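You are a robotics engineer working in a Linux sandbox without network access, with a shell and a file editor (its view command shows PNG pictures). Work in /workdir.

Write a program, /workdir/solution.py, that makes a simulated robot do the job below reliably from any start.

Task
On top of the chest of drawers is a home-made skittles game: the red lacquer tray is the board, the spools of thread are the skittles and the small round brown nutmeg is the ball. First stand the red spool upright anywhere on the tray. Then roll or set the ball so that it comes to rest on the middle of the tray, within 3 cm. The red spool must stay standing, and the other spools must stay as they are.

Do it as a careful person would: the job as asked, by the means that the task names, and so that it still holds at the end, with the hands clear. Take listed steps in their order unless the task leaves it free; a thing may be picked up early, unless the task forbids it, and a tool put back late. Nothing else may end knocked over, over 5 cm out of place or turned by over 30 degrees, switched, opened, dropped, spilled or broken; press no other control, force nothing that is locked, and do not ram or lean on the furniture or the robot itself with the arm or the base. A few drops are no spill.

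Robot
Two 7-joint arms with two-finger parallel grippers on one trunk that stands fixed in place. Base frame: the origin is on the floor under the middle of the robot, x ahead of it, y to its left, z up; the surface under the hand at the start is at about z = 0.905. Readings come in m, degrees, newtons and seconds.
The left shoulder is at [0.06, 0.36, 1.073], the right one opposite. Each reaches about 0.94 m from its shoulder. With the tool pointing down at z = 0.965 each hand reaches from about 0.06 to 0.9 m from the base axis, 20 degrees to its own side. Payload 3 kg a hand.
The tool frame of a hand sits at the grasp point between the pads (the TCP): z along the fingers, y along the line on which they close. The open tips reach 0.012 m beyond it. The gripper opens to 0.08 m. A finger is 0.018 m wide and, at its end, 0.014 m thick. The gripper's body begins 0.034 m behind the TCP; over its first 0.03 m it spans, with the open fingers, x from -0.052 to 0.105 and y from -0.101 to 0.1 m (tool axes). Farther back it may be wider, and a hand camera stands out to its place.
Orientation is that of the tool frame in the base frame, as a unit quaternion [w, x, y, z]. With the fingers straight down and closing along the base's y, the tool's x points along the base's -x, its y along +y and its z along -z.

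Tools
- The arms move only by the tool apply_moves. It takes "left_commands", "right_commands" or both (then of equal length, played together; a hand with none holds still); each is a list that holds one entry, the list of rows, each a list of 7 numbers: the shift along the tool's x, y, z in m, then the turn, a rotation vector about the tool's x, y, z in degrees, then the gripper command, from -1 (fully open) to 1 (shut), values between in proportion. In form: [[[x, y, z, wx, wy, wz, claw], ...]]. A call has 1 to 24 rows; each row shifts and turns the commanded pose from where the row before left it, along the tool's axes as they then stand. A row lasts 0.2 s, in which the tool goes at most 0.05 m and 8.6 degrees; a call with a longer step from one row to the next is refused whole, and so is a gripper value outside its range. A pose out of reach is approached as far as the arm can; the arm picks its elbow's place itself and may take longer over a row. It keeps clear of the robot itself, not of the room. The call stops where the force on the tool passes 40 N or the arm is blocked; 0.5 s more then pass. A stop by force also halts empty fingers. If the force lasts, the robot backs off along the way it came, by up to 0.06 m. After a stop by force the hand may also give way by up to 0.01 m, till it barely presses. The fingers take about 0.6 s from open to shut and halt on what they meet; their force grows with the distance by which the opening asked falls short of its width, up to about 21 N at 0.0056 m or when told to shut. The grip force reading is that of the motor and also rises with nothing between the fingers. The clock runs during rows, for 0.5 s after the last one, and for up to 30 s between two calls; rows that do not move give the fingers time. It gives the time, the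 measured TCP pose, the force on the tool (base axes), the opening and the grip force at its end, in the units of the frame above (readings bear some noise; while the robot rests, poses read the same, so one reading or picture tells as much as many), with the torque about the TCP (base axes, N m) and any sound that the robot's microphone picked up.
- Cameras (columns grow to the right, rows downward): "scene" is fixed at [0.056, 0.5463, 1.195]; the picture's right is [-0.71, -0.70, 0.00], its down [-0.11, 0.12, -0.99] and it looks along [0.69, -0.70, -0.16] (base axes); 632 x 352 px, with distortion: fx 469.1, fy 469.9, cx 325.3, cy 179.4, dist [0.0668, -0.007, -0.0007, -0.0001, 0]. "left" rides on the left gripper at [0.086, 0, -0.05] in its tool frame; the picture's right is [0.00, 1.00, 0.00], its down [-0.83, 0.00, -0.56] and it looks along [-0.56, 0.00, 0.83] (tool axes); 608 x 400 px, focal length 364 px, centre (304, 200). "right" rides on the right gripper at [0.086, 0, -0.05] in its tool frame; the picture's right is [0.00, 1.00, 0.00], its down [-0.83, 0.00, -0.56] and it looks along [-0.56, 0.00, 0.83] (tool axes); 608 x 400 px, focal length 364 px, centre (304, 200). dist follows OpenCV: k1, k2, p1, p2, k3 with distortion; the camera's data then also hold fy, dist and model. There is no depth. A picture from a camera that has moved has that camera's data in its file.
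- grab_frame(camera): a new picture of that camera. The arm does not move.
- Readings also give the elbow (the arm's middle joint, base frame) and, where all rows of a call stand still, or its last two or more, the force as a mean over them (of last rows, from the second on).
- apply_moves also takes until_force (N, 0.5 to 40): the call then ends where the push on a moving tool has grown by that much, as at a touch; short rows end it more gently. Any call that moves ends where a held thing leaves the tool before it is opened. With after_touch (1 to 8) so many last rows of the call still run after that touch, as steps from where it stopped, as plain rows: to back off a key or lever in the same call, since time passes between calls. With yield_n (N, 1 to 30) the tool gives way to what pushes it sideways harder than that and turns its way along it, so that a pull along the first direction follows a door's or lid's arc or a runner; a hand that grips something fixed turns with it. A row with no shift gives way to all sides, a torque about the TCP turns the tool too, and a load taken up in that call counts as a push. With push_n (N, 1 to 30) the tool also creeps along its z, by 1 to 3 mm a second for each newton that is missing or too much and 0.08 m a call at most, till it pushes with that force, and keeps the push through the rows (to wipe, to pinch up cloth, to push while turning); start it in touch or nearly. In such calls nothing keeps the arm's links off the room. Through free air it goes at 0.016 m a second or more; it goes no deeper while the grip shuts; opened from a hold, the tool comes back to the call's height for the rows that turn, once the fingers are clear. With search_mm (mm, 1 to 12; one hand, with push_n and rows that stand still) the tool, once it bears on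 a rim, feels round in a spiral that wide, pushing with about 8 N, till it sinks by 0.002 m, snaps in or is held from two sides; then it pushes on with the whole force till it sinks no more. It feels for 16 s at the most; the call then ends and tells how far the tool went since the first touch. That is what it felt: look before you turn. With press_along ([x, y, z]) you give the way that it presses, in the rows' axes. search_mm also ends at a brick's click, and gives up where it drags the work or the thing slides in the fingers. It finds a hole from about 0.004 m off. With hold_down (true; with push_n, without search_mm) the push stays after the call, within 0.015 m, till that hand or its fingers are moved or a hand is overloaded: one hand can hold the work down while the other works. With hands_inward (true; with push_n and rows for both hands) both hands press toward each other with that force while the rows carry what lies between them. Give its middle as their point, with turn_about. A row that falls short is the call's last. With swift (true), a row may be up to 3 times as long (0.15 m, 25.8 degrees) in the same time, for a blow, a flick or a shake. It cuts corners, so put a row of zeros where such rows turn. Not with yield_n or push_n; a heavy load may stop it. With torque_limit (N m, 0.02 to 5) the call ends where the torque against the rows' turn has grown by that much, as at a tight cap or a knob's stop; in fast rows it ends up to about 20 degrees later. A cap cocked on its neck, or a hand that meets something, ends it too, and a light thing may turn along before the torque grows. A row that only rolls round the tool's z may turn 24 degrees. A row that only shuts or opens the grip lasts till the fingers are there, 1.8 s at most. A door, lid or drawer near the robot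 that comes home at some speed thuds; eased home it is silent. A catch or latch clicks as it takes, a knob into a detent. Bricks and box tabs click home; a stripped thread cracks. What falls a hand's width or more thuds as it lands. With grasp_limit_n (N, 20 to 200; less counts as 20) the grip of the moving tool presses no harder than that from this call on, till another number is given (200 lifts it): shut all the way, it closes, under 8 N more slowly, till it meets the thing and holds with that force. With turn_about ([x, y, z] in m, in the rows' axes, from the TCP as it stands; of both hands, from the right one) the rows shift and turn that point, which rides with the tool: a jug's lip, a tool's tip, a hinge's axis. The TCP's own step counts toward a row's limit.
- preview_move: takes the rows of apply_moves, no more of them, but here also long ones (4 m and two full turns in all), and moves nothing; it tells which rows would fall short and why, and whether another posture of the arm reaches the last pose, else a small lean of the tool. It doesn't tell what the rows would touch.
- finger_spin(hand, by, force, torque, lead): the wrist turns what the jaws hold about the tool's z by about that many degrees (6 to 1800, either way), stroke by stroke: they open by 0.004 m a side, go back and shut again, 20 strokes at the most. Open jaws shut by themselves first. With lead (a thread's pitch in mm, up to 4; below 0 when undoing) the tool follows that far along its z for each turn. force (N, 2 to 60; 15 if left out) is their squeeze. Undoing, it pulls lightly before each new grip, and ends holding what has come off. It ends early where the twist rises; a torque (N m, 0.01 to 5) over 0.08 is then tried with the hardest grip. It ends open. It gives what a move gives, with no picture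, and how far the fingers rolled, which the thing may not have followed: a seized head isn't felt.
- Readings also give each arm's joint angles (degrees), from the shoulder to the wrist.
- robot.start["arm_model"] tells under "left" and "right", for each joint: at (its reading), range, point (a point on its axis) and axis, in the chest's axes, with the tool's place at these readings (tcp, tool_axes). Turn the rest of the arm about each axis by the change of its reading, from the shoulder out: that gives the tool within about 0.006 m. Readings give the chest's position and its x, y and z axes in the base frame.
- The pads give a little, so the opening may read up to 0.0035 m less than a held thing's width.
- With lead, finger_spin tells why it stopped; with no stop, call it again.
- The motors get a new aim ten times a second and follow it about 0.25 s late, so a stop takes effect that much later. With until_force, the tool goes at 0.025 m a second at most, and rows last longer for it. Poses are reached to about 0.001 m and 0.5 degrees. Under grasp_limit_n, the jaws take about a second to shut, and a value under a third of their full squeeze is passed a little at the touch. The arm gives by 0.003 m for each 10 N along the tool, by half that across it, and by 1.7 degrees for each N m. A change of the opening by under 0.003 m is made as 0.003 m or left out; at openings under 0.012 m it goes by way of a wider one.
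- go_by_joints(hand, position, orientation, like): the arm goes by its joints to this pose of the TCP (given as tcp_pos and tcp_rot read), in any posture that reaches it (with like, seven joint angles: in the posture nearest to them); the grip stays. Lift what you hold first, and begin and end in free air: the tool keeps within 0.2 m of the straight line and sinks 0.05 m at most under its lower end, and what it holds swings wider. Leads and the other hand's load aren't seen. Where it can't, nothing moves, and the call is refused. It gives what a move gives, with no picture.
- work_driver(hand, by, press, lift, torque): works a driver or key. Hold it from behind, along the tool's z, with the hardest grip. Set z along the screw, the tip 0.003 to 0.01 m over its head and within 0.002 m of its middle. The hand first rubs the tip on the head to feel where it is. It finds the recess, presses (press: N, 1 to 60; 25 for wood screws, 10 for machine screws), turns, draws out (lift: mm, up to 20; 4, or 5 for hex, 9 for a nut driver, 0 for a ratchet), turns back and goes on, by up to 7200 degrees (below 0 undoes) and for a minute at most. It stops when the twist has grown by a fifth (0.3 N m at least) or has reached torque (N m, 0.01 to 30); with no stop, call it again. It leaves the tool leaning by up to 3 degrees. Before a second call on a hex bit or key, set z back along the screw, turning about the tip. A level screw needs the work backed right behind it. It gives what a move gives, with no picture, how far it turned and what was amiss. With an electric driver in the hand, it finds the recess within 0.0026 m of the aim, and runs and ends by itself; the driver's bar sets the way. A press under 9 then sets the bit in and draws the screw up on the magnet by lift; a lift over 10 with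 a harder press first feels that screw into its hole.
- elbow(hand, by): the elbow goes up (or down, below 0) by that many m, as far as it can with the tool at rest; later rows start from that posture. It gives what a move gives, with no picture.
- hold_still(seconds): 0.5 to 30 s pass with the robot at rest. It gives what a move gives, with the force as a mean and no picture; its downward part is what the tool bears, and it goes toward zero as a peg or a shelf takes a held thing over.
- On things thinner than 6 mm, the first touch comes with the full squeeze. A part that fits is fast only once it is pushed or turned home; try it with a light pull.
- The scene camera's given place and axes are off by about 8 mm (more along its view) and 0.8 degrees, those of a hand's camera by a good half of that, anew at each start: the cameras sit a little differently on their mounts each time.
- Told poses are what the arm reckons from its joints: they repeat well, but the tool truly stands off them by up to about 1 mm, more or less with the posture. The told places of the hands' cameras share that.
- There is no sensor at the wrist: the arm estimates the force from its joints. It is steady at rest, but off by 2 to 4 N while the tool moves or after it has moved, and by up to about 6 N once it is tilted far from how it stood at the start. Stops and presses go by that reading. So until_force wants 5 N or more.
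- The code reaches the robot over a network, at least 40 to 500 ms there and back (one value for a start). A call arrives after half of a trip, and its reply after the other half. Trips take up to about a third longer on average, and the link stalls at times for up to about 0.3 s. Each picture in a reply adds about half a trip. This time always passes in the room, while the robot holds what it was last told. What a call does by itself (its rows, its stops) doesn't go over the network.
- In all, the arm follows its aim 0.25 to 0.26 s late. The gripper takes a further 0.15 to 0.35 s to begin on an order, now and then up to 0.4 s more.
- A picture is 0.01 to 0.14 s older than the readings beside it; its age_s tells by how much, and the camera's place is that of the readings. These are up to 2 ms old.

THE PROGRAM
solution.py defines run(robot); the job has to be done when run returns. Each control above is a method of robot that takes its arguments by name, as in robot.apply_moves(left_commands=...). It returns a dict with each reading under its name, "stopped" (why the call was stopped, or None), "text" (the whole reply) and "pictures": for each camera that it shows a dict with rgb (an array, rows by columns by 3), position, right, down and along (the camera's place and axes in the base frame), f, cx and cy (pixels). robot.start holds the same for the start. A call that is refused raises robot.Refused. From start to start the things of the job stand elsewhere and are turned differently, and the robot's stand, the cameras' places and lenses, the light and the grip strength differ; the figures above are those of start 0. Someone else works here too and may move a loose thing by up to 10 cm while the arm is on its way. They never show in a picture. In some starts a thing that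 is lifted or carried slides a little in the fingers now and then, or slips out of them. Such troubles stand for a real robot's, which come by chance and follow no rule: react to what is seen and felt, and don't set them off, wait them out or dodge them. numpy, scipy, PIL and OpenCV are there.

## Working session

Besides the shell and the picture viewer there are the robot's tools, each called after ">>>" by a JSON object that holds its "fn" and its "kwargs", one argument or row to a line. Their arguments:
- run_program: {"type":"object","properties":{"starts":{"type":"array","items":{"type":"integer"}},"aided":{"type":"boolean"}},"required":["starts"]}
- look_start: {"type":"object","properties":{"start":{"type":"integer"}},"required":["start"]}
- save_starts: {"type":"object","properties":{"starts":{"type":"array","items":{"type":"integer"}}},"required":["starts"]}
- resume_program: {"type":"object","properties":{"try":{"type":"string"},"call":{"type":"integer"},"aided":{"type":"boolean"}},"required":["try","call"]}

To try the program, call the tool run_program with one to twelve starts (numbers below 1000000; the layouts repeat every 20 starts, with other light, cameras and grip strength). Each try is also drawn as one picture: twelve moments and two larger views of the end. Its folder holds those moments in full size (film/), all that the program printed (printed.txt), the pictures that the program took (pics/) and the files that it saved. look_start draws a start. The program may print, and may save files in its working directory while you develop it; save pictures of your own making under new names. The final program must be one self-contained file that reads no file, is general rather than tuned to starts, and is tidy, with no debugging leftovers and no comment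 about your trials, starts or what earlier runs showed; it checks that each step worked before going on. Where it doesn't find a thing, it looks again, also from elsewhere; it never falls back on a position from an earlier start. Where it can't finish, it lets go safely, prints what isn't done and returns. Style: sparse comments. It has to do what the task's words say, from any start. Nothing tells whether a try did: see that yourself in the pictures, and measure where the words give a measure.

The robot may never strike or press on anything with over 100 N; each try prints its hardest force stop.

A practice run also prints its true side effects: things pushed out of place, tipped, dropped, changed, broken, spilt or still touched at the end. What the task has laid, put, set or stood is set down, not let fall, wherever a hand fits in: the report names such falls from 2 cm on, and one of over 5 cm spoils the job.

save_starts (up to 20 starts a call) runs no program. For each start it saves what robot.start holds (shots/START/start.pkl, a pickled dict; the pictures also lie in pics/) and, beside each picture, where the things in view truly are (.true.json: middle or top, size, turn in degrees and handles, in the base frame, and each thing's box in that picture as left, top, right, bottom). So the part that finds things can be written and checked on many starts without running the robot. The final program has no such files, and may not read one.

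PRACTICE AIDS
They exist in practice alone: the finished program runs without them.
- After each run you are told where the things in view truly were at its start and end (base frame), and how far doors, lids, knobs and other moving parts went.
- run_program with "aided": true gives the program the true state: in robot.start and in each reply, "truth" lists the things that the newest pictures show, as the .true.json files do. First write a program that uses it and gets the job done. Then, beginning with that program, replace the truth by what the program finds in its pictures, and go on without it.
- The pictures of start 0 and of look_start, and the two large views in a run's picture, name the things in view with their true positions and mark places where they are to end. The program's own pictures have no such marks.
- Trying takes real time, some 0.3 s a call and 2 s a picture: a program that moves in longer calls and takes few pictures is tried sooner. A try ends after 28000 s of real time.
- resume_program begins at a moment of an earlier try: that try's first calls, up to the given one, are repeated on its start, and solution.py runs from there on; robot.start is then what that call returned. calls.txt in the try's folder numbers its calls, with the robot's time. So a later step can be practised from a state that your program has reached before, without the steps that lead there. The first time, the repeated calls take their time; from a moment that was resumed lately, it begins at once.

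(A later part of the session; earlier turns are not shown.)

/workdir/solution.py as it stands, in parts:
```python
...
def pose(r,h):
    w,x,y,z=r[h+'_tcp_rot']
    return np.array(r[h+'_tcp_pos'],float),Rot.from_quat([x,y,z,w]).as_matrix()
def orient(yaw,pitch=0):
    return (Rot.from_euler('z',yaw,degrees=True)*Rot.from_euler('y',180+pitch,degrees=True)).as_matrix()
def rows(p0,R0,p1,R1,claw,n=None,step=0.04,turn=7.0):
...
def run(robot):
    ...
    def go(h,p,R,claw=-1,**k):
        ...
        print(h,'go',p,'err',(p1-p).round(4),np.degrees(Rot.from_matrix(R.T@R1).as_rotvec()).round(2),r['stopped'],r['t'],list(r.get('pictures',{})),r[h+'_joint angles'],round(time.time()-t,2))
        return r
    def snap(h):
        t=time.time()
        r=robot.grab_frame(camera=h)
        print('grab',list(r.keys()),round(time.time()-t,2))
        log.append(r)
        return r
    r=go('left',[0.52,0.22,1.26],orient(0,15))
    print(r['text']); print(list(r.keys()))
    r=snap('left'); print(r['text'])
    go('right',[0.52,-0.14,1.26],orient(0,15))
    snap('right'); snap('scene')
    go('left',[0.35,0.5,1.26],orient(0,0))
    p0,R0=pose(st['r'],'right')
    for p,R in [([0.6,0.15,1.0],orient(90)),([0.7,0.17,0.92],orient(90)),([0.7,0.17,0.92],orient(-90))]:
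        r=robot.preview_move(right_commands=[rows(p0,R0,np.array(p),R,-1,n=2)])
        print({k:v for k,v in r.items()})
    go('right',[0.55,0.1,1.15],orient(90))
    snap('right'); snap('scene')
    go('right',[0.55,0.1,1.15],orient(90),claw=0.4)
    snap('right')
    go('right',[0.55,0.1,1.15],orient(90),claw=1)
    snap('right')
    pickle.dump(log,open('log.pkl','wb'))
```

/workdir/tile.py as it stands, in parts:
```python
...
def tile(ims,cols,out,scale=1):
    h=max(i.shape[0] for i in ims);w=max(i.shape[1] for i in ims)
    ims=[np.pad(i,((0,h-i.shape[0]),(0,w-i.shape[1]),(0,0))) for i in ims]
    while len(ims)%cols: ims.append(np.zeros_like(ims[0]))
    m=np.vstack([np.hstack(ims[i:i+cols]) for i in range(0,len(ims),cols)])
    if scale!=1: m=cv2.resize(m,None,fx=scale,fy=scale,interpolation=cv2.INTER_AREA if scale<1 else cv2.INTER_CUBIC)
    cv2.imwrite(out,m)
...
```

View /workdir/pics/t.png

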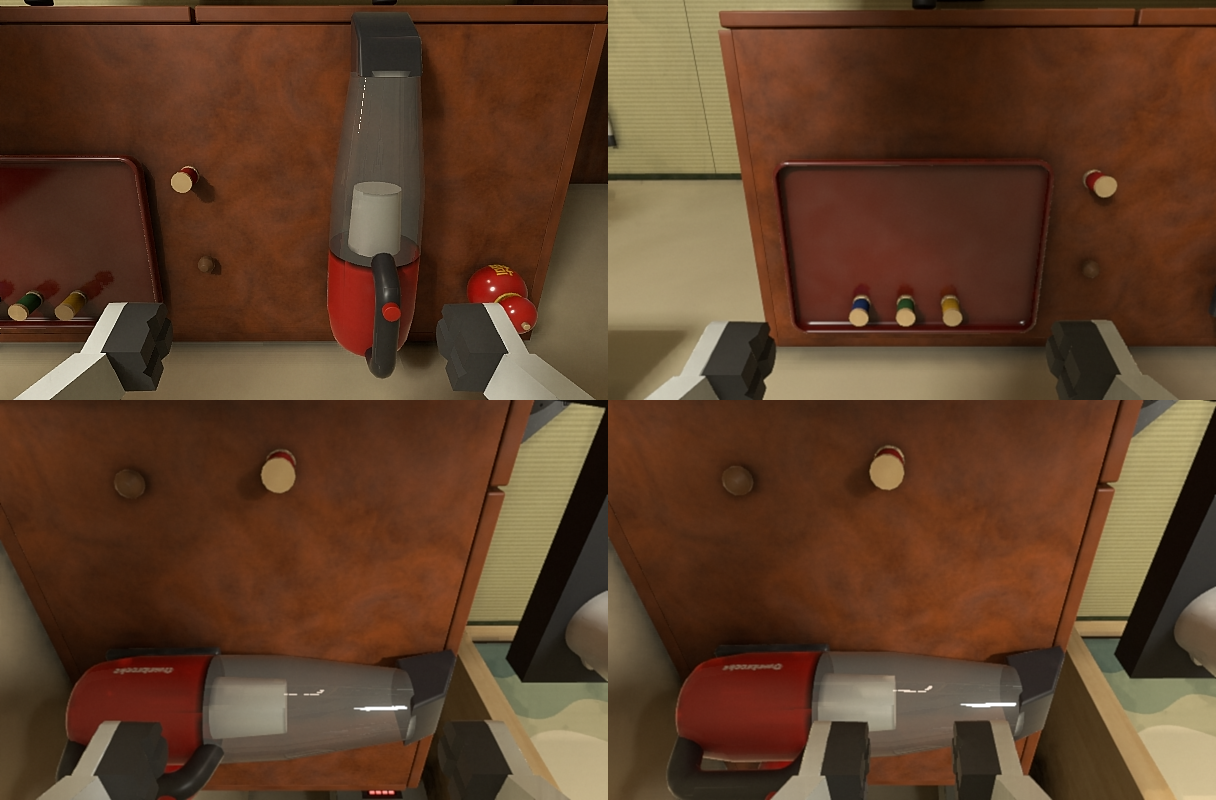

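```bash
cd /workdir; cp solution.py probe1.py; python3 - <<'E'
s=open('probe1.py').read()
i=s.index("    r=go('left',[0.52")
s=s[:i]+'''
    p0,R0=pose(st['r'],'right')
    for az,yaw,pitch in [(40,90,0),(40,40,0),(40,90,-12),(20,0,0),(40,40,-20)]:
        lo,hi=0.7,0.92
        for k in range(6):
            m=(lo+hi)/2
            p=np.array([0.06+m*np.cos(np.radians(az)),-0.36+m*np.sin(np.radians(az)),0.918])
            R=orient(yaw,pitch)
            r=robot.preview_move(right_commands=[rows(p0,R0,p,R,-1,n=6)])
            if 'every row' in r['text']: lo=m
            else: hi=m; txt=r['text']
        z=R[:,2]; F=p-0.207*z-np.array([0.06,-0.36,1.073]); a=F@z; rad=np.linalg.norm(F-a*z)
        print(az,yaw,pitch,lo,hi,'wrist',np.hypot(a,rad-0.088),txt[:150])
    go('right',[0.5,-0.2,1.22],orient(0,0))
    # left camera looks level at the right hand
    go('left',[0.5,0.12,1.2],orient(-90,-30))
    go('left',[0.5,0.1,1.19],orient(-90,-55))
    snap('left')
    for yaw in (45,90,-90):
        go('right',[0.5,-0.2,1.22],orient(yaw,0))
        r=snap('left'); log.append(st['r'])
    go('right',[0.5,-0.2,1.22],orient(0,0))
    go('right',[0.5,-0.2,1.22],orient(0,-60))
    r=snap('left'); log.append(st['r'])
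    go('right',[0.5,-0.2,1.22],orient(90,0))
    go('right',[0.5,-0.17,1.3],orient(90,-70))
    r=snap('left'); log.append(st['r'])
    pickle.dump(log,open('log.pkl','wb'))
'''
s=s.replace("print('grab',list(r.keys()),round(time.time()-t,2))","")
open('solution.py','w').write(s)
E
```

```text
(no output)
```

>>> {"fn": "run_program", "kwargs": {
  "starts": [3]
}}

```text
start 3: the program ran to its end; ended at 32 s after 47 calls; force stops 0; side effects: none; picture: runs/003_start3/film.png
truly, at the start (base frame, m): spool of thread middle [0.494, 0.065, 0.922], turned -162.0 degrees; tray top [0.622, -0.14, 0.91], turned 90.0 degrees; nutmeg middle [0.64, 0.127, 0.916], turned -167.0 degrees; hand vacuum power button middle [0.658, 0.3, 1.057], slid to -0.0 (shut 0.0, open 0.002); hand vacuum middle [0.578, 0.3, 0.98], turned 0.0 degrees; lucky gourd ornament middle [0.72, 0.47, 0.95], turned -90.0 degrees; spool of thread middle [0.702, -0.21, 0.927], turned 0.0 degrees; spool of thread middle [0.702, -0.15, 0.927], turned 0.0 degrees; lacquer serving tray middle [0.622, -0.14, 0.915], turned 90.0 degrees; spool of thread middle [0.702, -0.09, 0.927], turned 0.0 degrees; pendulum clock door middle [0.691, -0.641, 1.28], turned to 0.0 degrees (shut 0.0, open 100.0); chest origami drawer middle [0.531, 0.322, 0.779], slid to 0.0 (shut 0.0, open 0.302)
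truly, at the end (base frame, m): tray top [0.622, -0.14, 0.91], turned 90.0 degrees; hand vacuum middle [0.578, 0.3, 0.98], turned 0.0 degrees; lacquer serving tray middle [0.622, -0.14, 0.915], turned 90.0 degrees; spool of thread middle [0.702, -0.21, 0.927], turned 0.0 degrees; spool of thread middle [0.702, -0.15, 0.927], turned 0.0 degrees; spool of thread middle [0.702, -0.09, 0.927], turned 0.0 degrees
truly, parts that move: hand vacuum power button slides from 0 (shut) to 2 (open) mm: -0 at the start, -0 to -0 on the way, -0 at the end; pendulum clock door turns from 0 (shut) to 100 (open) degrees: 0 at the start, 0 to 0 on the way, 0 at the end; chest origami drawer slides from 0 (shut) to 302 (open) mm: 0 at the start, 0 to 0 on the way, 0 at the end; chest towel drawer slides from 0 (shut) to 302 (open) mm: -0 at the start, -0 to -0 on the way, -0 at the end
40 90 0 0.8065625000000001 0.81 wrist 0.7204415773719962 right hand would fall short: row 6 (row 6: the arm is stretched; short by 0.007 m and 1.0 degrees; no clear posture reaches the last pose from here; i
40 40 0 0.8065625000000001 0.81 wrist 0.7204415773719962 right hand would fall short: row 6 (row 6: the arm is stretched; short by 0.006 m and 0.0 degrees; no clear posture reaches the last pose from here; i
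40 90 -12 0.8340624999999999 0.8375 wrist 0.7207050816412561 right hand would fall short: row 6 (row 6: the arm is stretched; short by 0.008 m and 1.0 degrees; no clear posture reaches the last pose from here; i
20 0 0 0.8065625000000001 0.81 wrist 0.7204415773719963 right hand would fall short: row 6 (row 6: the arm is stretched; short by 0.007 m and 0.0 degrees; no clear posture reaches the last pose from here; i
40 40 -20 0.871875 0.8753124999999999 wrist 0.7218828258238335 right hand would fall short: row 6 (row 6: the arm is stretched; short by 0.005 m and 0.0 degrees; no clear posture reaches the last pose from here; i
right go [0.5, -0.2, 1.22] err [-0.0004 -0.0002  0.    ] [ 0.   -0.11  0.  ] None 8.8 [] [10.1, -17.0, 8.5, 114.8, 2.4, 81.9, 17.8] 1.91
left go [0.5, 0.12, 1.2] err [-0.0003 -0.0003 -0.0007] [-0.04 -0.08  0.18] None 12.4 [] [20.1, -17.7, -0.5, 123.9, 30.9, 66.2, -81.3] 3.9
left go [0.5, 0.1, 1.19] err [0.0009 0.0002 0.001 ] [0.07 0.28 0.14] None 13.9 [] [24.3, -17.8, -7.5, 131.0, 58.5, 62.5, -100.2] 1.93
right go [0.5, -0.2, 1.22] err [ 0.0001 -0.0003 -0.0004] [-0.04  0.11  0.23] None 16.4 [] [15.3, -16.7, 4.0, 114.7, 1.1, 82.0, -25.9] 2.64
right go [0.5, -0.2, 1.22] err [0.     0.0001 0.0007] [ 0.    0.16 -0.08] None 18.9 [] [20.5, -16.6, -0.4, 114.6, -0.2, 82.1, -69.9] 2.74
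right go [0.5, -0.2, 1.22] err [-0.0001  0.0005  0.0009] [-0.08  0.41  0.16] None 26.3 [] [116.0, -60.9, -56.5, 110.2, -49.4, 106.1, -208.5] 1.5
right go [0.5, -0.2, 1.22] err [-0.0028 -0.0001  0.0005] [ 0.12  0.24 71.13] None 28.2 [] [154.2, -98.7, -31.8, 105.7, -80.7, 148.2, -208.5] 1.78
right go [0.5, -0.2, 1.22] err [-0.0027  0.001   0.0007] [37.18 52.06 64.14] None 29.1 [] [154.3, -98.6, -31.9, 105.6, -80.7, 148.1, -208.5] 0.99
right go [0.5, -0.2, 1.22] err [-0.0036  0.0013  0.0008] [-1.2000e-01  3.5000e-01  1.6062e+02] None 30.4 [] [154.3, -98.6, -31.9, 105.7, -80.5, 148.1, -208.8] 1.32
right go [0.5, -0.17, 1.3] err [-0.0048 -0.0285 -0.0782] [ 93.67  16.3  133.98] None 31.4 [] [154.3, -98.5, -31.8, 105.7, -80.3, 148.1, -208.6] 1.46
```

```bash
cd /workdir; cat > hv.py <<'E'
import pickle,numpy as np,cv2,tile
from probe1 import pose,orient
L=pickle.load(open('runs/003_start3/log.pkl','rb'))
pics=[l['pictures']['left'] for l in L if l.get('pictures')]
ims=[]
def proj(p,X):
    d=X-p['position']; return np.array([p['cx']+p['f']*(d@p['right'])/(d@p['along']),p['cy']+p['f']*(d@p['down'])/(d@p['along'])])
for p,yaw in zip(pics[:4],[0,45,90,-90]):
    im=cv2.resize(p['rgb'][:,:,::-1],None,fx=1.5,fy=1.5,interpolation=cv2.INTER_CUBIC)
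    R=orient(yaw); t=np.array([0.5,-0.2,1.22])
    def line(a,b,c):
        cv2.line(im,tuple((proj(p,t+R@np.array(a))*1.5).astype(int)),tuple((proj(p,t+R@np.array(b))*1.5).astype(int)),c,1)
    for z in [0,-0.034,-0.064,-0.1,-0.15,-0.2]:
        if yaw==0:
            line([-0.1,0,z],[0.12,0,z],(0,255,0))
        elif abs(yaw)==90: line([0,-0.12,z],[0,0.12,z],(0,255,0))
    if yaw==0:
        for x in [-0.1,-0.052,-0.032,0,0.032,0.105]: line([x,0,0.012],[x,0,-0.2],(255,255,0))
    elif abs(yaw)==90:
        for x in [-0.1,-0.04,0,0.04,0.1]: line([0,x,0.012],[0,x,-0.2],(255,255,0))
    ims.append(im[:480,100:800])
tile.tile(ims,2,'pics/t.png')
E
python3 hv.py
```

```text
(no output)
```

View /workdir/pics/t.png

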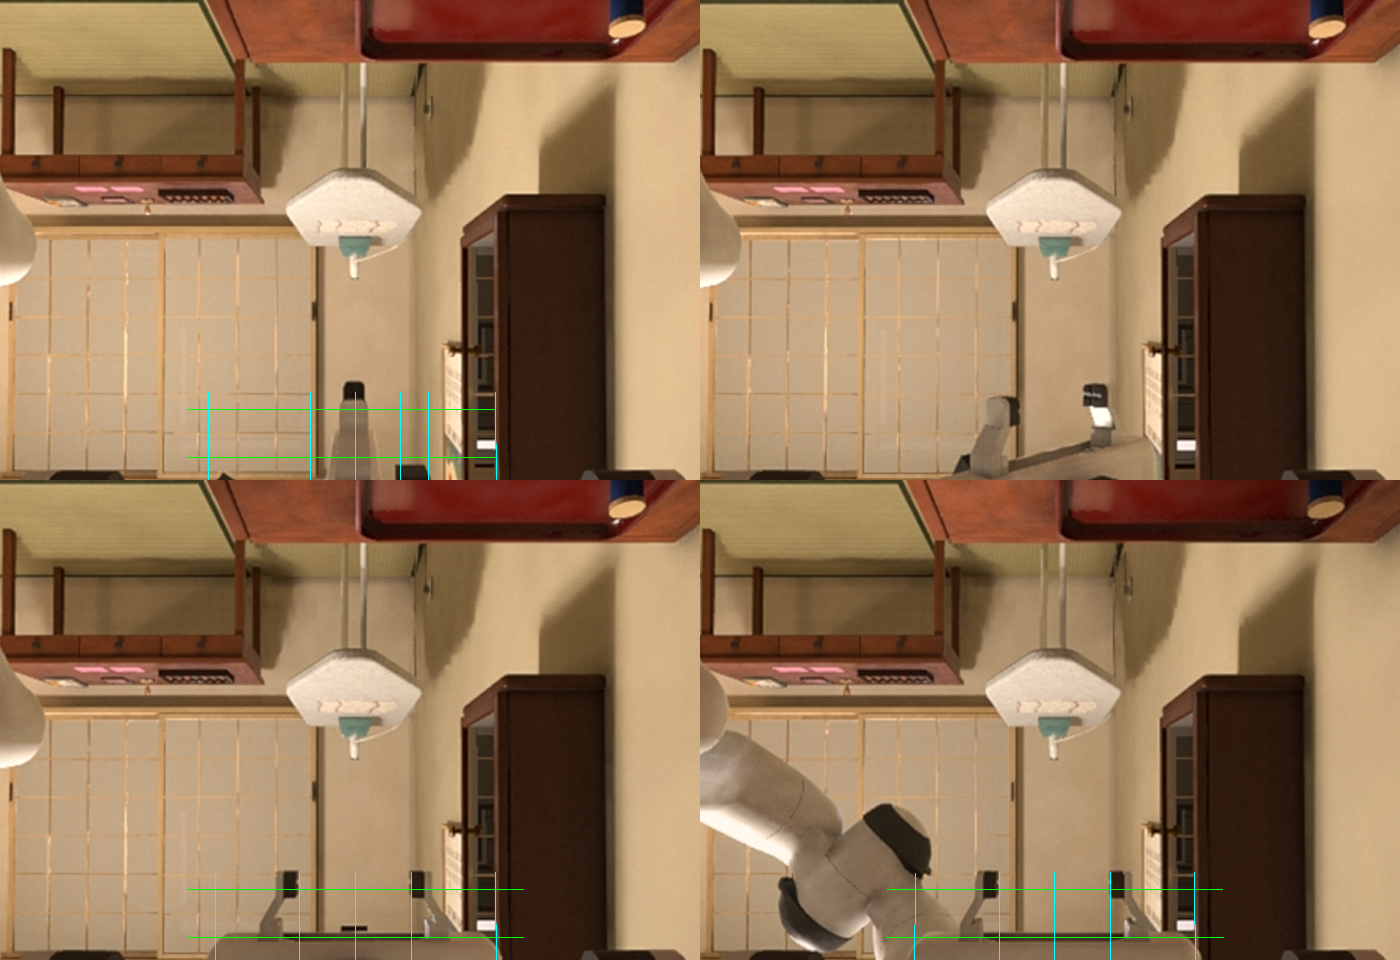

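```bash
cd /workdir; python3 - <<'E'
s=open('probe1.py').read()
i=s.index("    r=go('left',[0.52")
s=s[:i]+'''
    go('right',[0.5,-0.26,1.03],orient(0,0))
    go('left',[0.5,0.14,1.2],orient(-90,-30))
    go('left',[0.5,0.12,1.19],orient(-90,-52))
    snap('left')
    for yaw in (90,20,-80):
        go('right',[0.5,-0.26,1.03],orient(yaw,0))
        r=snap('left')
    pickle.dump(log,open('log.pkl','wb'))
'''
s=s.replace("print('grab',list(r.keys()),round(time.time()-t,2))","")
open('solution.py','w').write(s)
E
```

```text
(no output)
```

>>> {"fn": "run_program", "kwargs": {
  "starts": [3]
}}

```text
start 3: the program ran to its end; ended at 19 s after 10 calls; force stops 0; side effects: none; picture: runs/004_start3/film.png
truly, at the start (base frame, m): spool of thread middle [0.494, 0.065, 0.922], turned -162.0 degrees; tray top [0.622, -0.14, 0.91], turned 90.0 degrees; nutmeg middle [0.64, 0.127, 0.916], turned -167.0 degrees; hand vacuum power button middle [0.658, 0.3, 1.057], slid to -0.0 (shut 0.0, open 0.002); hand vacuum middle [0.578, 0.3, 0.98], turned 0.0 degrees; lucky gourd ornament middle [0.72, 0.47, 0.95], turned -90.0 degrees; spool of thread middle [0.702, -0.21, 0.927], turned 0.0 degrees; spool of thread middle [0.702, -0.15, 0.927], turned 0.0 degrees; lacquer serving tray middle [0.622, -0.14, 0.915], turned 90.0 degrees; spool of thread middle [0.702, -0.09, 0.927], turned 0.0 degrees; pendulum clock door middle [0.691, -0.641, 1.28], turned to 0.0 degrees (shut 0.0, open 100.0); chest origami drawer middle [0.531, 0.322, 0.779], slid to 0.0 (shut 0.0, open 0.302)
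truly, at the end (base frame, m): spool of thread middle [0.494, 0.065, 0.922], turned -162.0 degrees; tray top [0.622, -0.14, 0.91], turned 90.0 degrees; nutmeg middle [0.64, 0.127, 0.916], turned -167.0 degrees; lacquer serving tray middle [0.622, -0.14, 0.915], turned 90.0 degrees; spool of thread middle [0.702, -0.21, 0.927], turned 0.0 degrees; spool of thread middle [0.702, -0.15, 0.927], turned 0.0 degrees; spool of thread middle [0.702, -0.09, 0.927], turned 0.0 degrees; chest towel drawer middle [0.531, -0.122, 0.779], slid to -0.0 (shut 0.0, open 0.302); hand vacuum middle [0.578, 0.3, 0.98], turned 0.0 degrees
truly, parts that move: hand vacuum power button slides from 0 (shut) to 2 (open) mm: -0 at the start, -0 to -0 on the way, -0 at the end; pendulum clock door turns from 0 (shut) to 100 (open) degrees: 0 at the start, 0 to 0 on the way, 0 at the end; chest origami drawer slides from 0 (shut) to 302 (open) mm: 0 at the start, 0 to 0 on the way, 0 at the end; chest towel drawer slides from 0 (shut) to 302 (open) mm: -0 at the start, -0 to -0 on the way, -0 at the end
right go [0.5, -0.26, 1.03] err [-0.0001  0.0004  0.0004] [-0.   -0.11 -0.11] None 1.9 [] [7.5, -13.8, 5.2, 140.2, 1.5, 53.4, 11.6] 2.6
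left go [0.5, 0.14, 1.2] err [ 0.0001  0.0001 -0.0002] [0.   0.16 0.  ] None 5.4 [] [19.4, -18.7, -2.1, 124.5, 30.2, 67.5, -82.7] 5.0
left go [0.5, 0.12, 1.19] err [-0.0001  0.      0.0003] [-0.04 -0.01  0.29] None 7.0 [] [23.5, -18.9, -8.5, 131.1, 54.4, 63.7, -99.0] 2.43
right go [0.5, -0.26, 1.03] err [0.0002 0.0002 0.0004] [-0.08  0.08 -0.  ] None 10.8 [] [16.9, -13.6, -3.9, 140.0, -1.2, 53.6, -76.2] 4.23
right go [0.5, -0.26, 1.03] err [-0.0001  0.      0.    ] [-0.11 -0.02  0.42] None 14.1 [] [9.3, -13.7, 3.4, 140.2, 1.1, 53.4, -7.6] 4.23
right go [0.5, -0.26, 1.03] err [ 0.0003 -0.0002 -0.0003] [ 0.01 -0.16 -0.14] None 18.2 [] [-1.6, -14.0, 14.1, 140.1, 4.0, 53.5, 89.6] 4.82
```

```bash
cd /workdir; sed -i "s/003_start3/004_start3/; s/\[0,45,90,-90\]/[0,90,20,-80]/; s/0.5,-0.2,1.22/0.5,-0.26,1.03/; s/im\[:480,100:800\]/im[::-1][:480,200:720]/; s/-0.15,-0.2\]/-0.15,-0.2,-0.25]/;s/abs(yaw)==90/abs(yaw)>=80/" hv.py; python3 hv.py
```

```text
(no output)
```

View /workdir/pics/t.png

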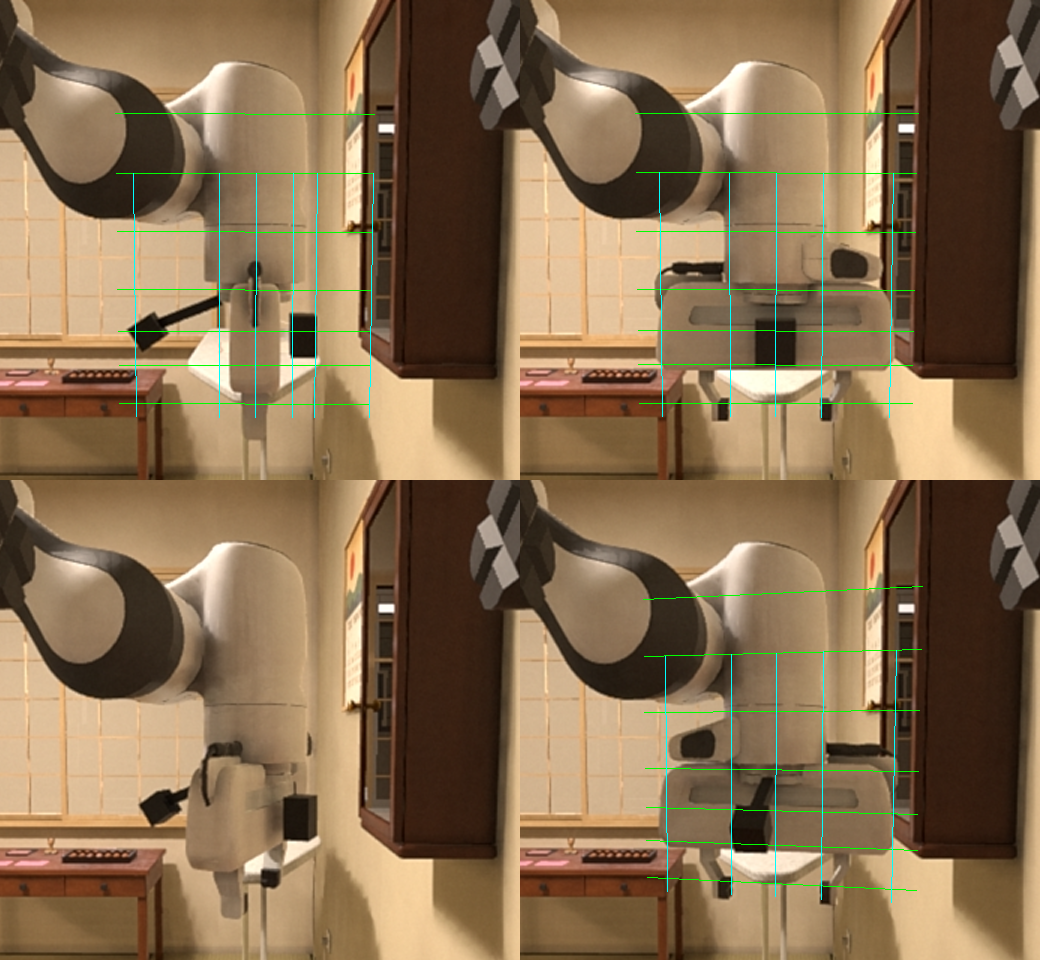

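```bash
mkdir -p /workdir/dev; cd /workdir; cat > dev/aided1.py <<'E'
import pickle
import cv2
import numpy as np
from scipy.spatial.transform import Rotation as Rot

TABLE = 0.905
TRAY_FLOOR, TRAY_RIM = TABLE + 0.005, TABLE + 0.020
TRAY_HALF = np.array([0.12, 0.165])
SPOOL_R, SPOOL_H, BALL_R = 0.012, 0.034, 0.011
TRAVEL_Z = TABLE + 0.20
SHOULDER = {"left": np.array([0.06, 0.36, 1.073]), "right": np.array([0.06, -0.36, 1.073])}
SIDE = {"left": 1, "right": -1}

def orient(yaw, pitch):
    return Rot.from_euler("ZY", [yaw, 180 + pitch], degrees=True).as_matrix()

def turn2(deg):
    c, s = np.cos(np.radians(deg)), np.sin(np.radians(deg))
    return np.array([[c, -s], [s, c]])

def box_points(xs, ys, zs, step):
    axes = [np.linspace(a, b, max(2, int(np.ceil(abs(b - a) / step)) + 1)) for a, b in (xs, ys, zs)]
    g = np.stack(np.meshgrid(*axes, indexing="ij"), -1)
    shell = np.ones(g.shape[:3], bool)
    shell[1:-1, 1:-1, 1:-1] = False
    return g[shell]

BODY = np.vstack([
    box_points((-0.024, 0.024), (-0.101, 0.101), (-0.034, -0.036), 0.012),
    box_points((-0.032, 0.032), (-0.105, 0.105), (-0.065, -0.125), 0.035),
    box_points((-0.052, -0.028), (-0.017, 0.017), (-0.040, -0.078), 0.018),
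    box_points((0.076, 0.102), (-0.017, 0.017), (-0.045, -0.080), 0.013),
    box_points((0.102, 0.110), (-0.017, 0.017), (-0.058, -0.080), 0.018),
    box_points((-0.068, 0.045), (-0.075, 0.075), (-0.105, -0.140), 0.05),
    box_points((-0.045, 0.045), (-0.045, 0.045), (-0.16, -0.28), 0.06)])

def finger_points(opening):
    h = opening / 2
    one = np.vstack([box_points((-0.009, 0.009), (h, h + 0.014), (-0.006, 0.012), 0.01),
                     box_points((-0.011, 0.011), (h, h + 0.021), (-0.012, -0.014), 0.012),
                     box_points((-0.011, 0.011), (h + 0.008, h + 0.027), (-0.022, -0.024), 0.012)])
    return np.vstack([one, one * [1, -1, 1]])

def arm_slack(hand, p, yaw, pitch):
    R = orient(yaw, pitch)
    d = p - 0.207 * R[:, 2] - SHOULDER[hand]
    along = d @ R[:, 2]
    out = d - along * R[:, 2]
    reach = np.hypot(along, np.linalg.norm(out) - 0.088)
    roll = np.degrees(np.arctan2(-out @ R[:, 1], -out @ R[:, 0]))
    guess = yaw - np.degrees(np.arctan2(d[1], d[0]))
    q7 = SIDE[hand] * (guess + (roll - guess + 180) % 360 - 180)
    return 0.712 - reach, min(119 - q7, q7 + 209)

def rect_distance(xy, centre, yaw, half, corner=0.015):
    q = np.abs((xy - centre) @ turn2(yaw)) - half + corner
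    return np.linalg.norm(np.maximum(q, 0), axis=-1) + np.minimum(q.max(-1), 0) - corner

def over(flat, above):
    return np.hypot(np.maximum(flat, 0), np.maximum(above, 0)) + np.minimum(np.maximum(flat, above), 0)

class World:
    def gap(self, pts, skip=None):
        xy, z = pts[..., :2], pts[..., 2]
        d = self.wall - xy[..., 0]
        d = np.minimum(d, over(rect_distance(xy, self.vac, 0, np.array([0.19, 0.052])), z - TABLE - 0.165))
        rim = np.abs(rect_distance(xy, self.tray, self.tray_yaw, TRAY_HALF) + 0.006) - 0.006
        d = np.minimum(d, over(rim, z - TRAY_RIM))
        for k, t in self.things.items():
            if k != skip:
                r, top = (BALL_R, t[2] + BALL_R) if k == 'ball' else (SPOOL_R, t[2] + SPOOL_H / 2)
                d = np.minimum(d, over(np.linalg.norm(xy - t[:2], axis=-1) - r, z - top))
        return d.min()
    def clearance(self, p, yaw, pitch, opening, skip=None):
        R = orient(yaw, pitch)
        body = BODY @ R.T + p
        floor = body[:, 2].min() - TRAY_FLOOR
        return min(floor, self.gap(body, skip), self.gap(finger_points(opening) @ R.T + p, skip))

class Job:
    def __init__(self, robot):
        self.robot, self.state = robot, robot.start
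        self.angles = {h: np.zeros(2) for h in SIDE}
        self.claw = {h: -1.0 for h in SIDE}
        self.world = World(); self.log = []; self.red = None
        self.truth(robot.start['truth'])

    def truth(self, T):
        w = self.world
        w.things = getattr(w, 'things', {})
        for o in T:
            if o['name'] == 'hand vacuum':
                w.vac = np.array(o['centre'][:2]); w.wall = w.vac[0] + 0.232
            if o['name'] == 'lacquer serving tray':
                w.tray = np.array(o['centre'][:2]); w.tray_yaw = o['yaw'] - 90
            if o['name'] == 'nutmeg':
                w.things['ball'] = np.array(o['centre'])
        sp = [o for o in T if o['name'] == 'spool of thread']
        if self.red is None:
            sp.sort(key=lambda o: o['centre'][2])
            self.red = 1
            w.things['red'] = np.array(sp[0]['centre'])
            for i, o in enumerate(sp[1:]): w.things[i] = np.array(o['centre'])
        else:
            for o in sp:
                if min(np.linalg.norm(w.things[i] - o['centre']) for i in range(3)) > 0.008:
                    w.things['red'] = np.array(o['centre']); self.red_tilt = o['tilt']

    def pose(self, h):
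        w, x, y, z = self.state[h + "_tcp_rot"]
        return np.array(self.state[h + "_tcp_pos"], float), Rot.from_quat([x, y, z, w]).as_matrix()

    def rows(self, h, target, angles, step, claw):
        p, R = self.pose(h)
        start, a0 = p, self.angles[h]
        n = max(1, int(np.ceil(max(np.linalg.norm(target - p) / step, np.linalg.norm(angles - a0) / 7.0))))
        rows = []
        for s in np.arange(1, n + 1) / n:
            q, Q = start + s * (target - start), orient(*(a0 + s * (angles - a0)))
            rows.append([*(R.T @ (q - p)).tolist(), *np.degrees(Rot.from_matrix(R.T @ Q).as_rotvec()).tolist(), claw])
            p, R = q, Q
        return rows

    def go(self, h, target, angles=None, step=0.04, opening=None, rest=0, **kw):
        angles = self.angles[h] if angles is None else np.array(angles, float)
        if opening is not None: self.claw[h] = float(1 - opening / 0.04)
        target = np.array(target, float)
        rows = self.rows(h, target, angles, step, self.claw[h]) + [[0.0] * 6 + [self.claw[h]]] * rest
        for i in range(0, len(rows), 24):
            self.state = self.robot.apply_moves(**{h + "_commands": [rows[i:i + 24]]}, **kw)
            if self.state['stopped']: break
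        self.angles[h] = angles
        s = self.state
        print(f"  t={s['t']} {h} go {target.round(3)} {angles} err {((self.pose(h)[0]-target)*1000).round(1)} open {s[h+'_opening']} F {s[h+'_wrist_force']} q7 {s[h+'_joint angles'][6]} slack {np.round(arm_slack(h,target,*angles),3)} stop {s['stopped']}",
              {k: v for k, v in s.items() if 'sound' in k or 'heard' in k})
        extra=[l for l in s['text'].split('\n') if not l.startswith(('left','right','chest','t:'))]
        if extra: print('     TEXT',extra)
        return not s['stopped']

    def look(self, cam, tag):
        r = self.robot.grab_frame(camera=cam)
        old = {k: v.copy() for k, v in self.world.things.items()}; ot=self.world.tray.copy()
        self.truth(r['truth'])
        print('  look', tag, {k: v for k, v in self.world.things.items() if np.linalg.norm(v - old[k]) > 0.0015}, 'TRAY MOVED %s'%self.world.tray if np.linalg.norm(ot-self.world.tray)>0.002 else '', getattr(self,'red_tilt',''))
        self.log.append(dict(tag=tag, cam=cam, pic=r['pictures'][cam], truth=r['truth'], things=dict(self.world.things), state={k: v for k, v in self.state.items() if k not in ('pictures', 'truth', 'text')}))

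    def park(self, h):
        self.go(h, [0.36, SIDE[h] * 0.46, 1.26], (0, 0))

    def options(self, hand, p, pitches, opening, skip):
        out = []
        for pitch in pitches:
            for yaw in range(-180, 181, 10):
                reach, roll = arm_slack(hand, p, yaw, pitch)
                if reach < 0 or roll < 12 or arm_slack(hand, np.array([p[0], p[1], TRAVEL_Z]), yaw, pitch)[0] < -0.02: continue
                gap = self.world.clearance(p, yaw, pitch, opening, skip)
                if gap > 0.003:
                    out.append((min(gap, 0.018) + 0.3 * min(reach, 0.02) - 2e-4 * abs(pitch) - 2e-5 * abs(yaw) , yaw, pitch, gap))
        return sorted(out, reverse=True)

    def grip_point(self, name, pitch):
        t = self.world.things[name]
        if name == 'red': return t + [0, 0, 0.005]
        a = np.radians(abs(pitch))
        return t + [0, 0, -BALL_R + 0.003 + 0.012 * np.cos(a) + 0.009 * np.sin(a)]

    def places(self, name):
        w = self.world
        if name == 'ball': return [np.append(w.tray, TRAY_FLOOR + BALL_R)]
        return [np.append(w.tray + turn2(w.tray_yaw) @ [a, b], TRAY_FLOOR + SPOOL_H / 2) for a in (-0.07, 0.0) for b in (0.105, -0.105)]

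    def plan(self, name):
        w = self.world; best = None
        for hand in ('right', 'left'):
            for pitch in (0, -8, -15, -22, 10, 20):
                g = self.grip_point(name, pitch)
                picks = self.options(hand, g, [pitch], 0.052, name)
                if not picks: continue
                for spot in self.places(name):
                    puts = self.options(hand, spot + g - w.things[name], [pitch] if name == 'red' else {pitch, 0, -10, -20}, 0.045, name)
                    extra = 0
                    if name == 'red':
                        a, b = w.things['ball'][:2], w.tray
                        s = np.clip((spot[:2] - a) @ (b - a) / ((b - a) @ (b - a)), 0, 1)
                        extra = 0.2 * min(np.linalg.norm(spot[:2] - a - s * (b - a)), 0.06) - 0.02 * np.linalg.norm(spot - g)
                    for a in picks:
                        for b in puts:
                            sc = a[0] + 0.5 * b[0] - 2e-5 * abs(a[1] - b[1]) + extra + (0.002 if hand == self.hand else 0)
                            if best is None or sc > best[0]: best = (sc, hand, a, b, spot)
        print('PLAN', name, best)
        return best

    def use(self, hand):
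        if self.hand != hand:
            p = self.pose(self.hand)[0]
            self.go(self.hand, [p[0], p[1], max(p[2], TRAVEL_Z)])
            self.park(self.hand)
            self.hand = hand

    def shift(self, name):
        w = self.world
        sc, h, a, b, spot = self.plan(name)
        self.use(h)
        g = self.grip_point(name, a[2])
        self.go(h, [g[0], g[1], TRAVEL_Z], a[1:3], opening=0.08, rest=1); self.look(h, name + '_high')
        if np.linalg.norm(self.grip_point(name, a[2]) - g) > 0.01: return False
        self.go(h, g + [0, 0, 0.065], rest=1, opening=0.052); self.look(h, name + '_hover')
        if np.linalg.norm(self.grip_point(name, a[2]) - g) > 0.01:
            self.go(h, [g[0], g[1], TRAVEL_Z]); return False
        self.go(h, g + [0, 0, 0.03], step=0.02)
        self.go(h, g, step=0.01, until_force=10); self.look(h, name + '_at')
        if np.linalg.norm(self.grip_point(name, a[2]) - g) > 0.01:
            self.go(h, [g[0], g[1], TRAVEL_Z]); return False
        c0 = w.things[name].copy()
        self.go(h, g, opening=0, rest=3); self.look(h, name + '_shut')
        self.go(h, g + [0, 0, 0.032], step=0.012); self.look(h, name + '_lift')
        e = spot + g - c0
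        ok = self.state[h + '_opening'] > 0.01
        if ok:
            self.go(h, [e[0], e[1], g[2] + 0.032], b[1:3], step=0.02); self.look(h, name + '_over')
            ok = self.state[h + '_opening'] > 0.01
        if ok:
            self.go(h, e + [0, 0, 0.01], step=0.01)
            self.go(h, e - [0, 0, 0.003], step=0.002, until_force=6); self.look(h, name + '_down')
            p = self.pose(h)[0]
            self.go(h, p, opening=0.045, rest=3); self.look(h, name + '_let')
            self.go(h, p + [0, 0, 0.065], step=0.015); self.look(h, name + '_after')
        else: print('LOST')
        p = self.pose(h)[0]
        self.go(h, [p[0], p[1], TRAVEL_Z], opening=0.045 if ok else 0.0)
        self.go(h, [p[0], p[1], TRAVEL_Z], opening=0.08, rest=2); self.look(h, name + '_top')
        return ok

    def run(self):
        self.look('scene', 'scene')
        self.go('right', [0.52, -0.14, 1.26], (0, 15), rest=1); self.look('right', 'R1')
        self.go('left', [0.52, 0.18, 1.26], (0, 15), rest=1); self.look('left', 'L1')
        self.go('left', [0.56, 0.36, 1.26], (0, 15), rest=1); self.look('left', 'L2')
        self.park('right')
        t = self.world.tray
        self.go('left', [t[0] - 0.01, t[1] + 0.14, 1.13], (-75, 0), rest=1); self.look('left', 'L3')
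        self.go('left', [t[0] - 0.01, t[1] + 0.14, 1.13], (0, 0), rest=1); self.look('left', 'L4')
        self.park('left')
        self.go('right', [t[0] + 0.01, t[1] + 0.02, 1.13], (0, 0), rest=1); self.look('right', 'R2')
        self.go('right', [t[0] - 0.01, t[1] - 0.04, 1.13], (90, 0), rest=1); self.look('right', 'R3')
        self.hand = 'right'
        for name in ('red', 'ball'):
            for k in range(3):
                if self.shift(name): break
                if name == 'red' and getattr(self, 'red_tilt', 0) > 20: break
        self.use('right')
        self.go('right', [0.52, -0.1, 1.26], (0, 15), rest=1); self.look('right', 'end')
        print('RESULT ball off', (self.world.things['ball'][:2] - self.world.tray).round(4), 'red', self.world.things['red'], getattr(self, 'red_tilt', 0))

def run(robot):
    j = Job(robot)
    try: j.run()
    finally: pickle.dump(j.log, open('log.pkl', 'wb'))
E
cat > dev/t_plan.py <<'E'
import sys,json,pickle,time; sys.path.insert(0,'dev')
import numpy as np, aided1 as A
np.set_printoptions(precision=3,suppress=True,legacy='1.25')
class R: pass
for i in range(20):
    r=R(); r.start=pickle.load(open(f'shots/{i}/start.pkl','rb')); r.start['truth']=json.load(open(f'shots/{i}/pics/000_scene.true.json'))['things']
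    j=A.Job(r); j.hand='right'; t=time.time(); print(i,end=' ')
    b=j.plan('red'); j.world.things['red']=b[-1]; j.plan('ball')
print(time.time()-t, A.arm_slack('right',np.array([0.55,0.1,1.15]),90,0),A.arm_slack('left',np.array([0.5,0.12,1.19]),-90,-52))
E
python3 dev/t_plan.py | sed -E 's/([0-9]\.[0-9]{3})[0-9]+/\1/g'
```

```text
0 PLAN red (0.043, 'right', (0.023, -40, 0, 0.018), (0.017, -30, 0, 0.011), array([ 0.591, -0.035,  0.927]))
PLAN ball (0.038, 'right', (0.024, 0, 0, 0.020), (0.024, 0, 0, 0.026), array([ 0.661, -0.14 ,  0.921]))
1 PLAN red (0.043, 'right', (0.024, 0, 0, 0.024), (0.017, 0, 0, 0.011), array([ 0.51 , -0.136,  0.927]))
PLAN ball (0.036, 'right', (0.023, 40, 0, 0.019), (0.023, 20, 0, 0.018), array([ 0.58 , -0.241,  0.921]))
2 PLAN red (0.038, 'right', (0.020, 80, -8, 0.021), (0.020, 80, -8, 0.030), array([ 0.58 , -0.22 ,  0.927]))
PLAN ball (0.030, 'right', (0.018, 90, 0, 0.014), (0.019, 90, 0, 0.015), array([ 0.58 , -0.115,  0.921]))
3 PLAN red (0.043, 'right', (0.023, -30, 0, 0.023), (0.017, -30, 0, 0.011), array([ 0.552, -0.035,  0.927]))
PLAN ball (0.036, 'right', (0.023, 40, 0, 0.019), (0.023, 20, 0, 0.018), array([ 0.622, -0.14 ,  0.921]))
4 PLAN red (0.043, 'right', (0.023, 50, 0, 0.020), (0.022, 50, 0, 0.017), array([ 0.53 , -0.041,  0.927]))
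PLAN ball (0.035, 'right', (0.022, -50, 0, 0.017), (0.022, -30, 0, 0.017), array([ 0.53 , -0.146,  0.921]))
5 PLAN red (0.042, 'right', (0.024, 0, 0, 0.035), (0.017, 0, 0, 0.011), array([ 0.633, -0.035,  0.927]))
PLAN ball (0.037, 'right', (0.023, 0, 0, 0.017), (0.024, 0, 0, 0.026), array([ 0.703, -0.14 ,  0.921]))
6 PLAN red (0.043, 'right', (0.023, -10, 0, 0.022), (0.017, 0, 0, 0.011), array([0.619, 0.015, 0.927]))
PLAN ball (0.036, 'left', (0.024, 0, 0, 0.024), (0.024, 0, 0, 0.026), array([ 0.689, -0.09 ,  0.921]))
7 PLAN red (0.041, 'right', (0.022, 70, 0, 0.020), (0.022, 70, 0, 0.027), array([ 0.58 , -0.16 ,  0.927]))
PLAN ball (0.035, 'right', (0.022, -50, 0, 0.017), (0.022, -30, 0, 0.017), array([ 0.58 , -0.055,  0.921]))
8 PLAN red (0.040, 'right', (0.021, 50, 0, 0.016), (0.022, 50, 0, 0.017), array([ 0.58 , -0.188,  0.927]))
PLAN ball (0.034, 'right', (0.021, -50, 0, 0.016), (0.022, -30, 0, 0.017), array([ 0.58 , -0.083,  0.921]))
9 PLAN red (0.040, 'right', (0.022, 90, 0, 0.025), (0.022, 90, 0, 0.029), array([0.58 , 0.014, 0.927]))
PLAN ball (0.034, 'right', (0.022, 80, 0, 0.022), (0.019, 80, 0, 0.015), array([ 0.58 , -0.091,  0.921]))
10 PLAN red (0.044, 'right', (0.024, 0, 0, 0.047), (0.017, 0, 0, 0.011), array([0.521, 0.015, 0.927]))
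PLAN ball (0.036, 'right', (0.023, -50, 0, 0.020), (0.023, -20, 0, 0.025), array([ 0.591, -0.09 ,  0.921]))
11 PLAN red (0.026, 'right', (0.006, 60, -8, 0.003), (0.021, 60, -8, 0.019), array([0.58 , 0.066, 0.927]))
PLAN ball (0.033, 'right', (0.022, 90, 0, 0.019), (0.019, 90, 0, 0.015), array([ 0.58 , -0.039,  0.921]))
12 PLAN red (0.039, 'left', (0.023, 0, 0, 0.017), (0.017, 0, 0, 0.011), array([0.492, 0.015, 0.927]))
PLAN ball (0.034, 'right', (0.022, 90, 0, 0.018), (0.023, 20, 0, 0.018), array([ 0.562, -0.09 ,  0.921]))
13 PLAN red (0.040, 'right', (0.024, 0, 0, 0.050), (0.022, 50, 0, 0.017), array([ 0.661, -0.245,  0.927]))
PLAN ball (0.033, 'right', (0.022, 90, 0, 0.024), (0.019, 90, 0, 0.015), array([ 0.661, -0.14 ,  0.921]))
14 PLAN red (0.042, 'right', (0.024, 0, 0, 0.027), (0.017, 0, 0, 0.011), array([ 0.51 , -0.045,  0.927]))
PLAN ball (0.033, 'right', (0.020, 80, -8, 0.026), (0.023, 20, 0, 0.019), array([ 0.58 , -0.15 ,  0.921]))
15 PLAN red (0.030, 'right', (0.011, 70, -8, 0.008), (0.020, 70, -8, 0.027), array([ 0.58 , -0.145,  0.927]))
PLAN ball (0.033, 'right', (0.022, 90, 0, 0.019), (0.019, 90, 0, 0.015), array([ 0.58 , -0.04 ,  0.921]))
16 PLAN red (0.038, 'right', (0.022, 90, 0, 0.026), (0.022, 90, 0, 0.022), array([ 0.678, -0.195,  0.927]))
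PLAN ball (0.033, 'right', (0.022, 90, 0, 0.025), (0.019, 90, 0, 0.015), array([ 0.678, -0.09 ,  0.921]))
17 PLAN red (0.039, 'right', (0.022, 90, 0, 0.028), (0.022, 90, 0, 0.022), array([ 0.651, -0.245,  0.927]))
PLAN ball (0.036, 'right', (0.023, -30, 0, 0.018), (0.022, -30, 0, 0.017), array([ 0.651, -0.14 ,  0.921]))
18 PLAN red (0.044, 'right', (0.024, 0, 0, 0.030), (0.022, 50, 0, 0.017), array([ 0.64 , -0.035,  0.927]))
PLAN ball (0.036, 'right', (0.023, -10, 0, 0.044), (0.022, -30, 0, 0.017), array([ 0.64 , -0.14 ,  0.921]))
19 PLAN red (0.034, 'right', (0.017, 90, -22, 0.019), (0.017, 100, -22, 0.023), array([0.53 , 0.08 , 0.927]))
PLAN ball None
0.465 (0.062, 162.191) (0.289, 147.606)
```

```bash
cd /workdir; python3 - <<'E'
s=open('dev/aided1.py').read()
s=s.replace("over(rect_distance(xy, self.vac, 0, np.array([0.19, 0.052])), z","over(np.maximum(np.abs(xy[...,0]-self.vac[0])-0.2, np.abs(xy[...,1]-self.vac[1])-np.interp(xy[...,0]-self.vac[0],[-0.14,-0.02,0.04],[0.033,0.048,0.052])), z")
s=s.replace("picks = self.options(hand, g, [pitch], 0.052, name)","picks = self.options(hand, g, [pitch], 0.052, name) + [(o[0]-0.004,)+o[1:] for o in self.options(hand, g, [pitch], 0.038, name)]")
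s=s.replace("yaw, pitch, gap))","yaw, pitch, gap, opening))").replace("rest=1, opening=0.052)","rest=1, opening=a[4])")
open('dev/aided1.py','w').write(s)
E
python3 dev/t_plan.py | sed -E 's/([0-9]\.[0-9]{3})[0-9]+/\1/g' | grep -A1 -E '^(11|15|19|2) '; cp dev/aided1.py solution.py
```

```text
2 PLAN red (0.038, 'right', (0.020, 70, -8, 0.018, 0.052), (0.020, 70, -8, 0.027, 0.045), array([ 0.58 , -0.22 ,  0.927]))
PLAN ball (0.030, 'right', (0.018, 90, 0, 0.014, 0.052), (0.019, 90, 0, 0.015, 0.045), array([ 0.58 , -0.115,  0.921]))
--
11 PLAN red (0.028, 'right', (0.008, 70, 0, 0.007, 0.038), (0.022, 70, 0, 0.022, 0.045), array([0.58 , 0.066, 0.927]))
PLAN ball (0.033, 'right', (0.022, 90, 0, 0.019, 0.052), (0.019, 90, 0, 0.015, 0.045), array([ 0.58 , -0.039,  0.921]))
--
15 PLAN red (0.032, 'right', (0.013, 90, 0, 0.013, 0.038), (0.022, 90, 0, 0.022, 0.045), array([ 0.58 , -0.145,  0.927]))
PLAN ball (0.033, 'right', (0.022, 90, 0, 0.019, 0.052), (0.019, 90, 0, 0.015, 0.045), array([ 0.58 , -0.04 ,  0.921]))
--
19 PLAN red (0.034, 'right', (0.018, 80, -22, 0.020, 0.052), (0.017, 100, -22, 0.023, 0.045), array([0.53 , 0.08 , 0.927]))
PLAN ball (0.017, 'right', (0.004, 70, -22, 0.004, 0.052), (0.022, 70, 0, 0.017, 0.045), array([ 0.53 , -0.025,  0.921]))
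```

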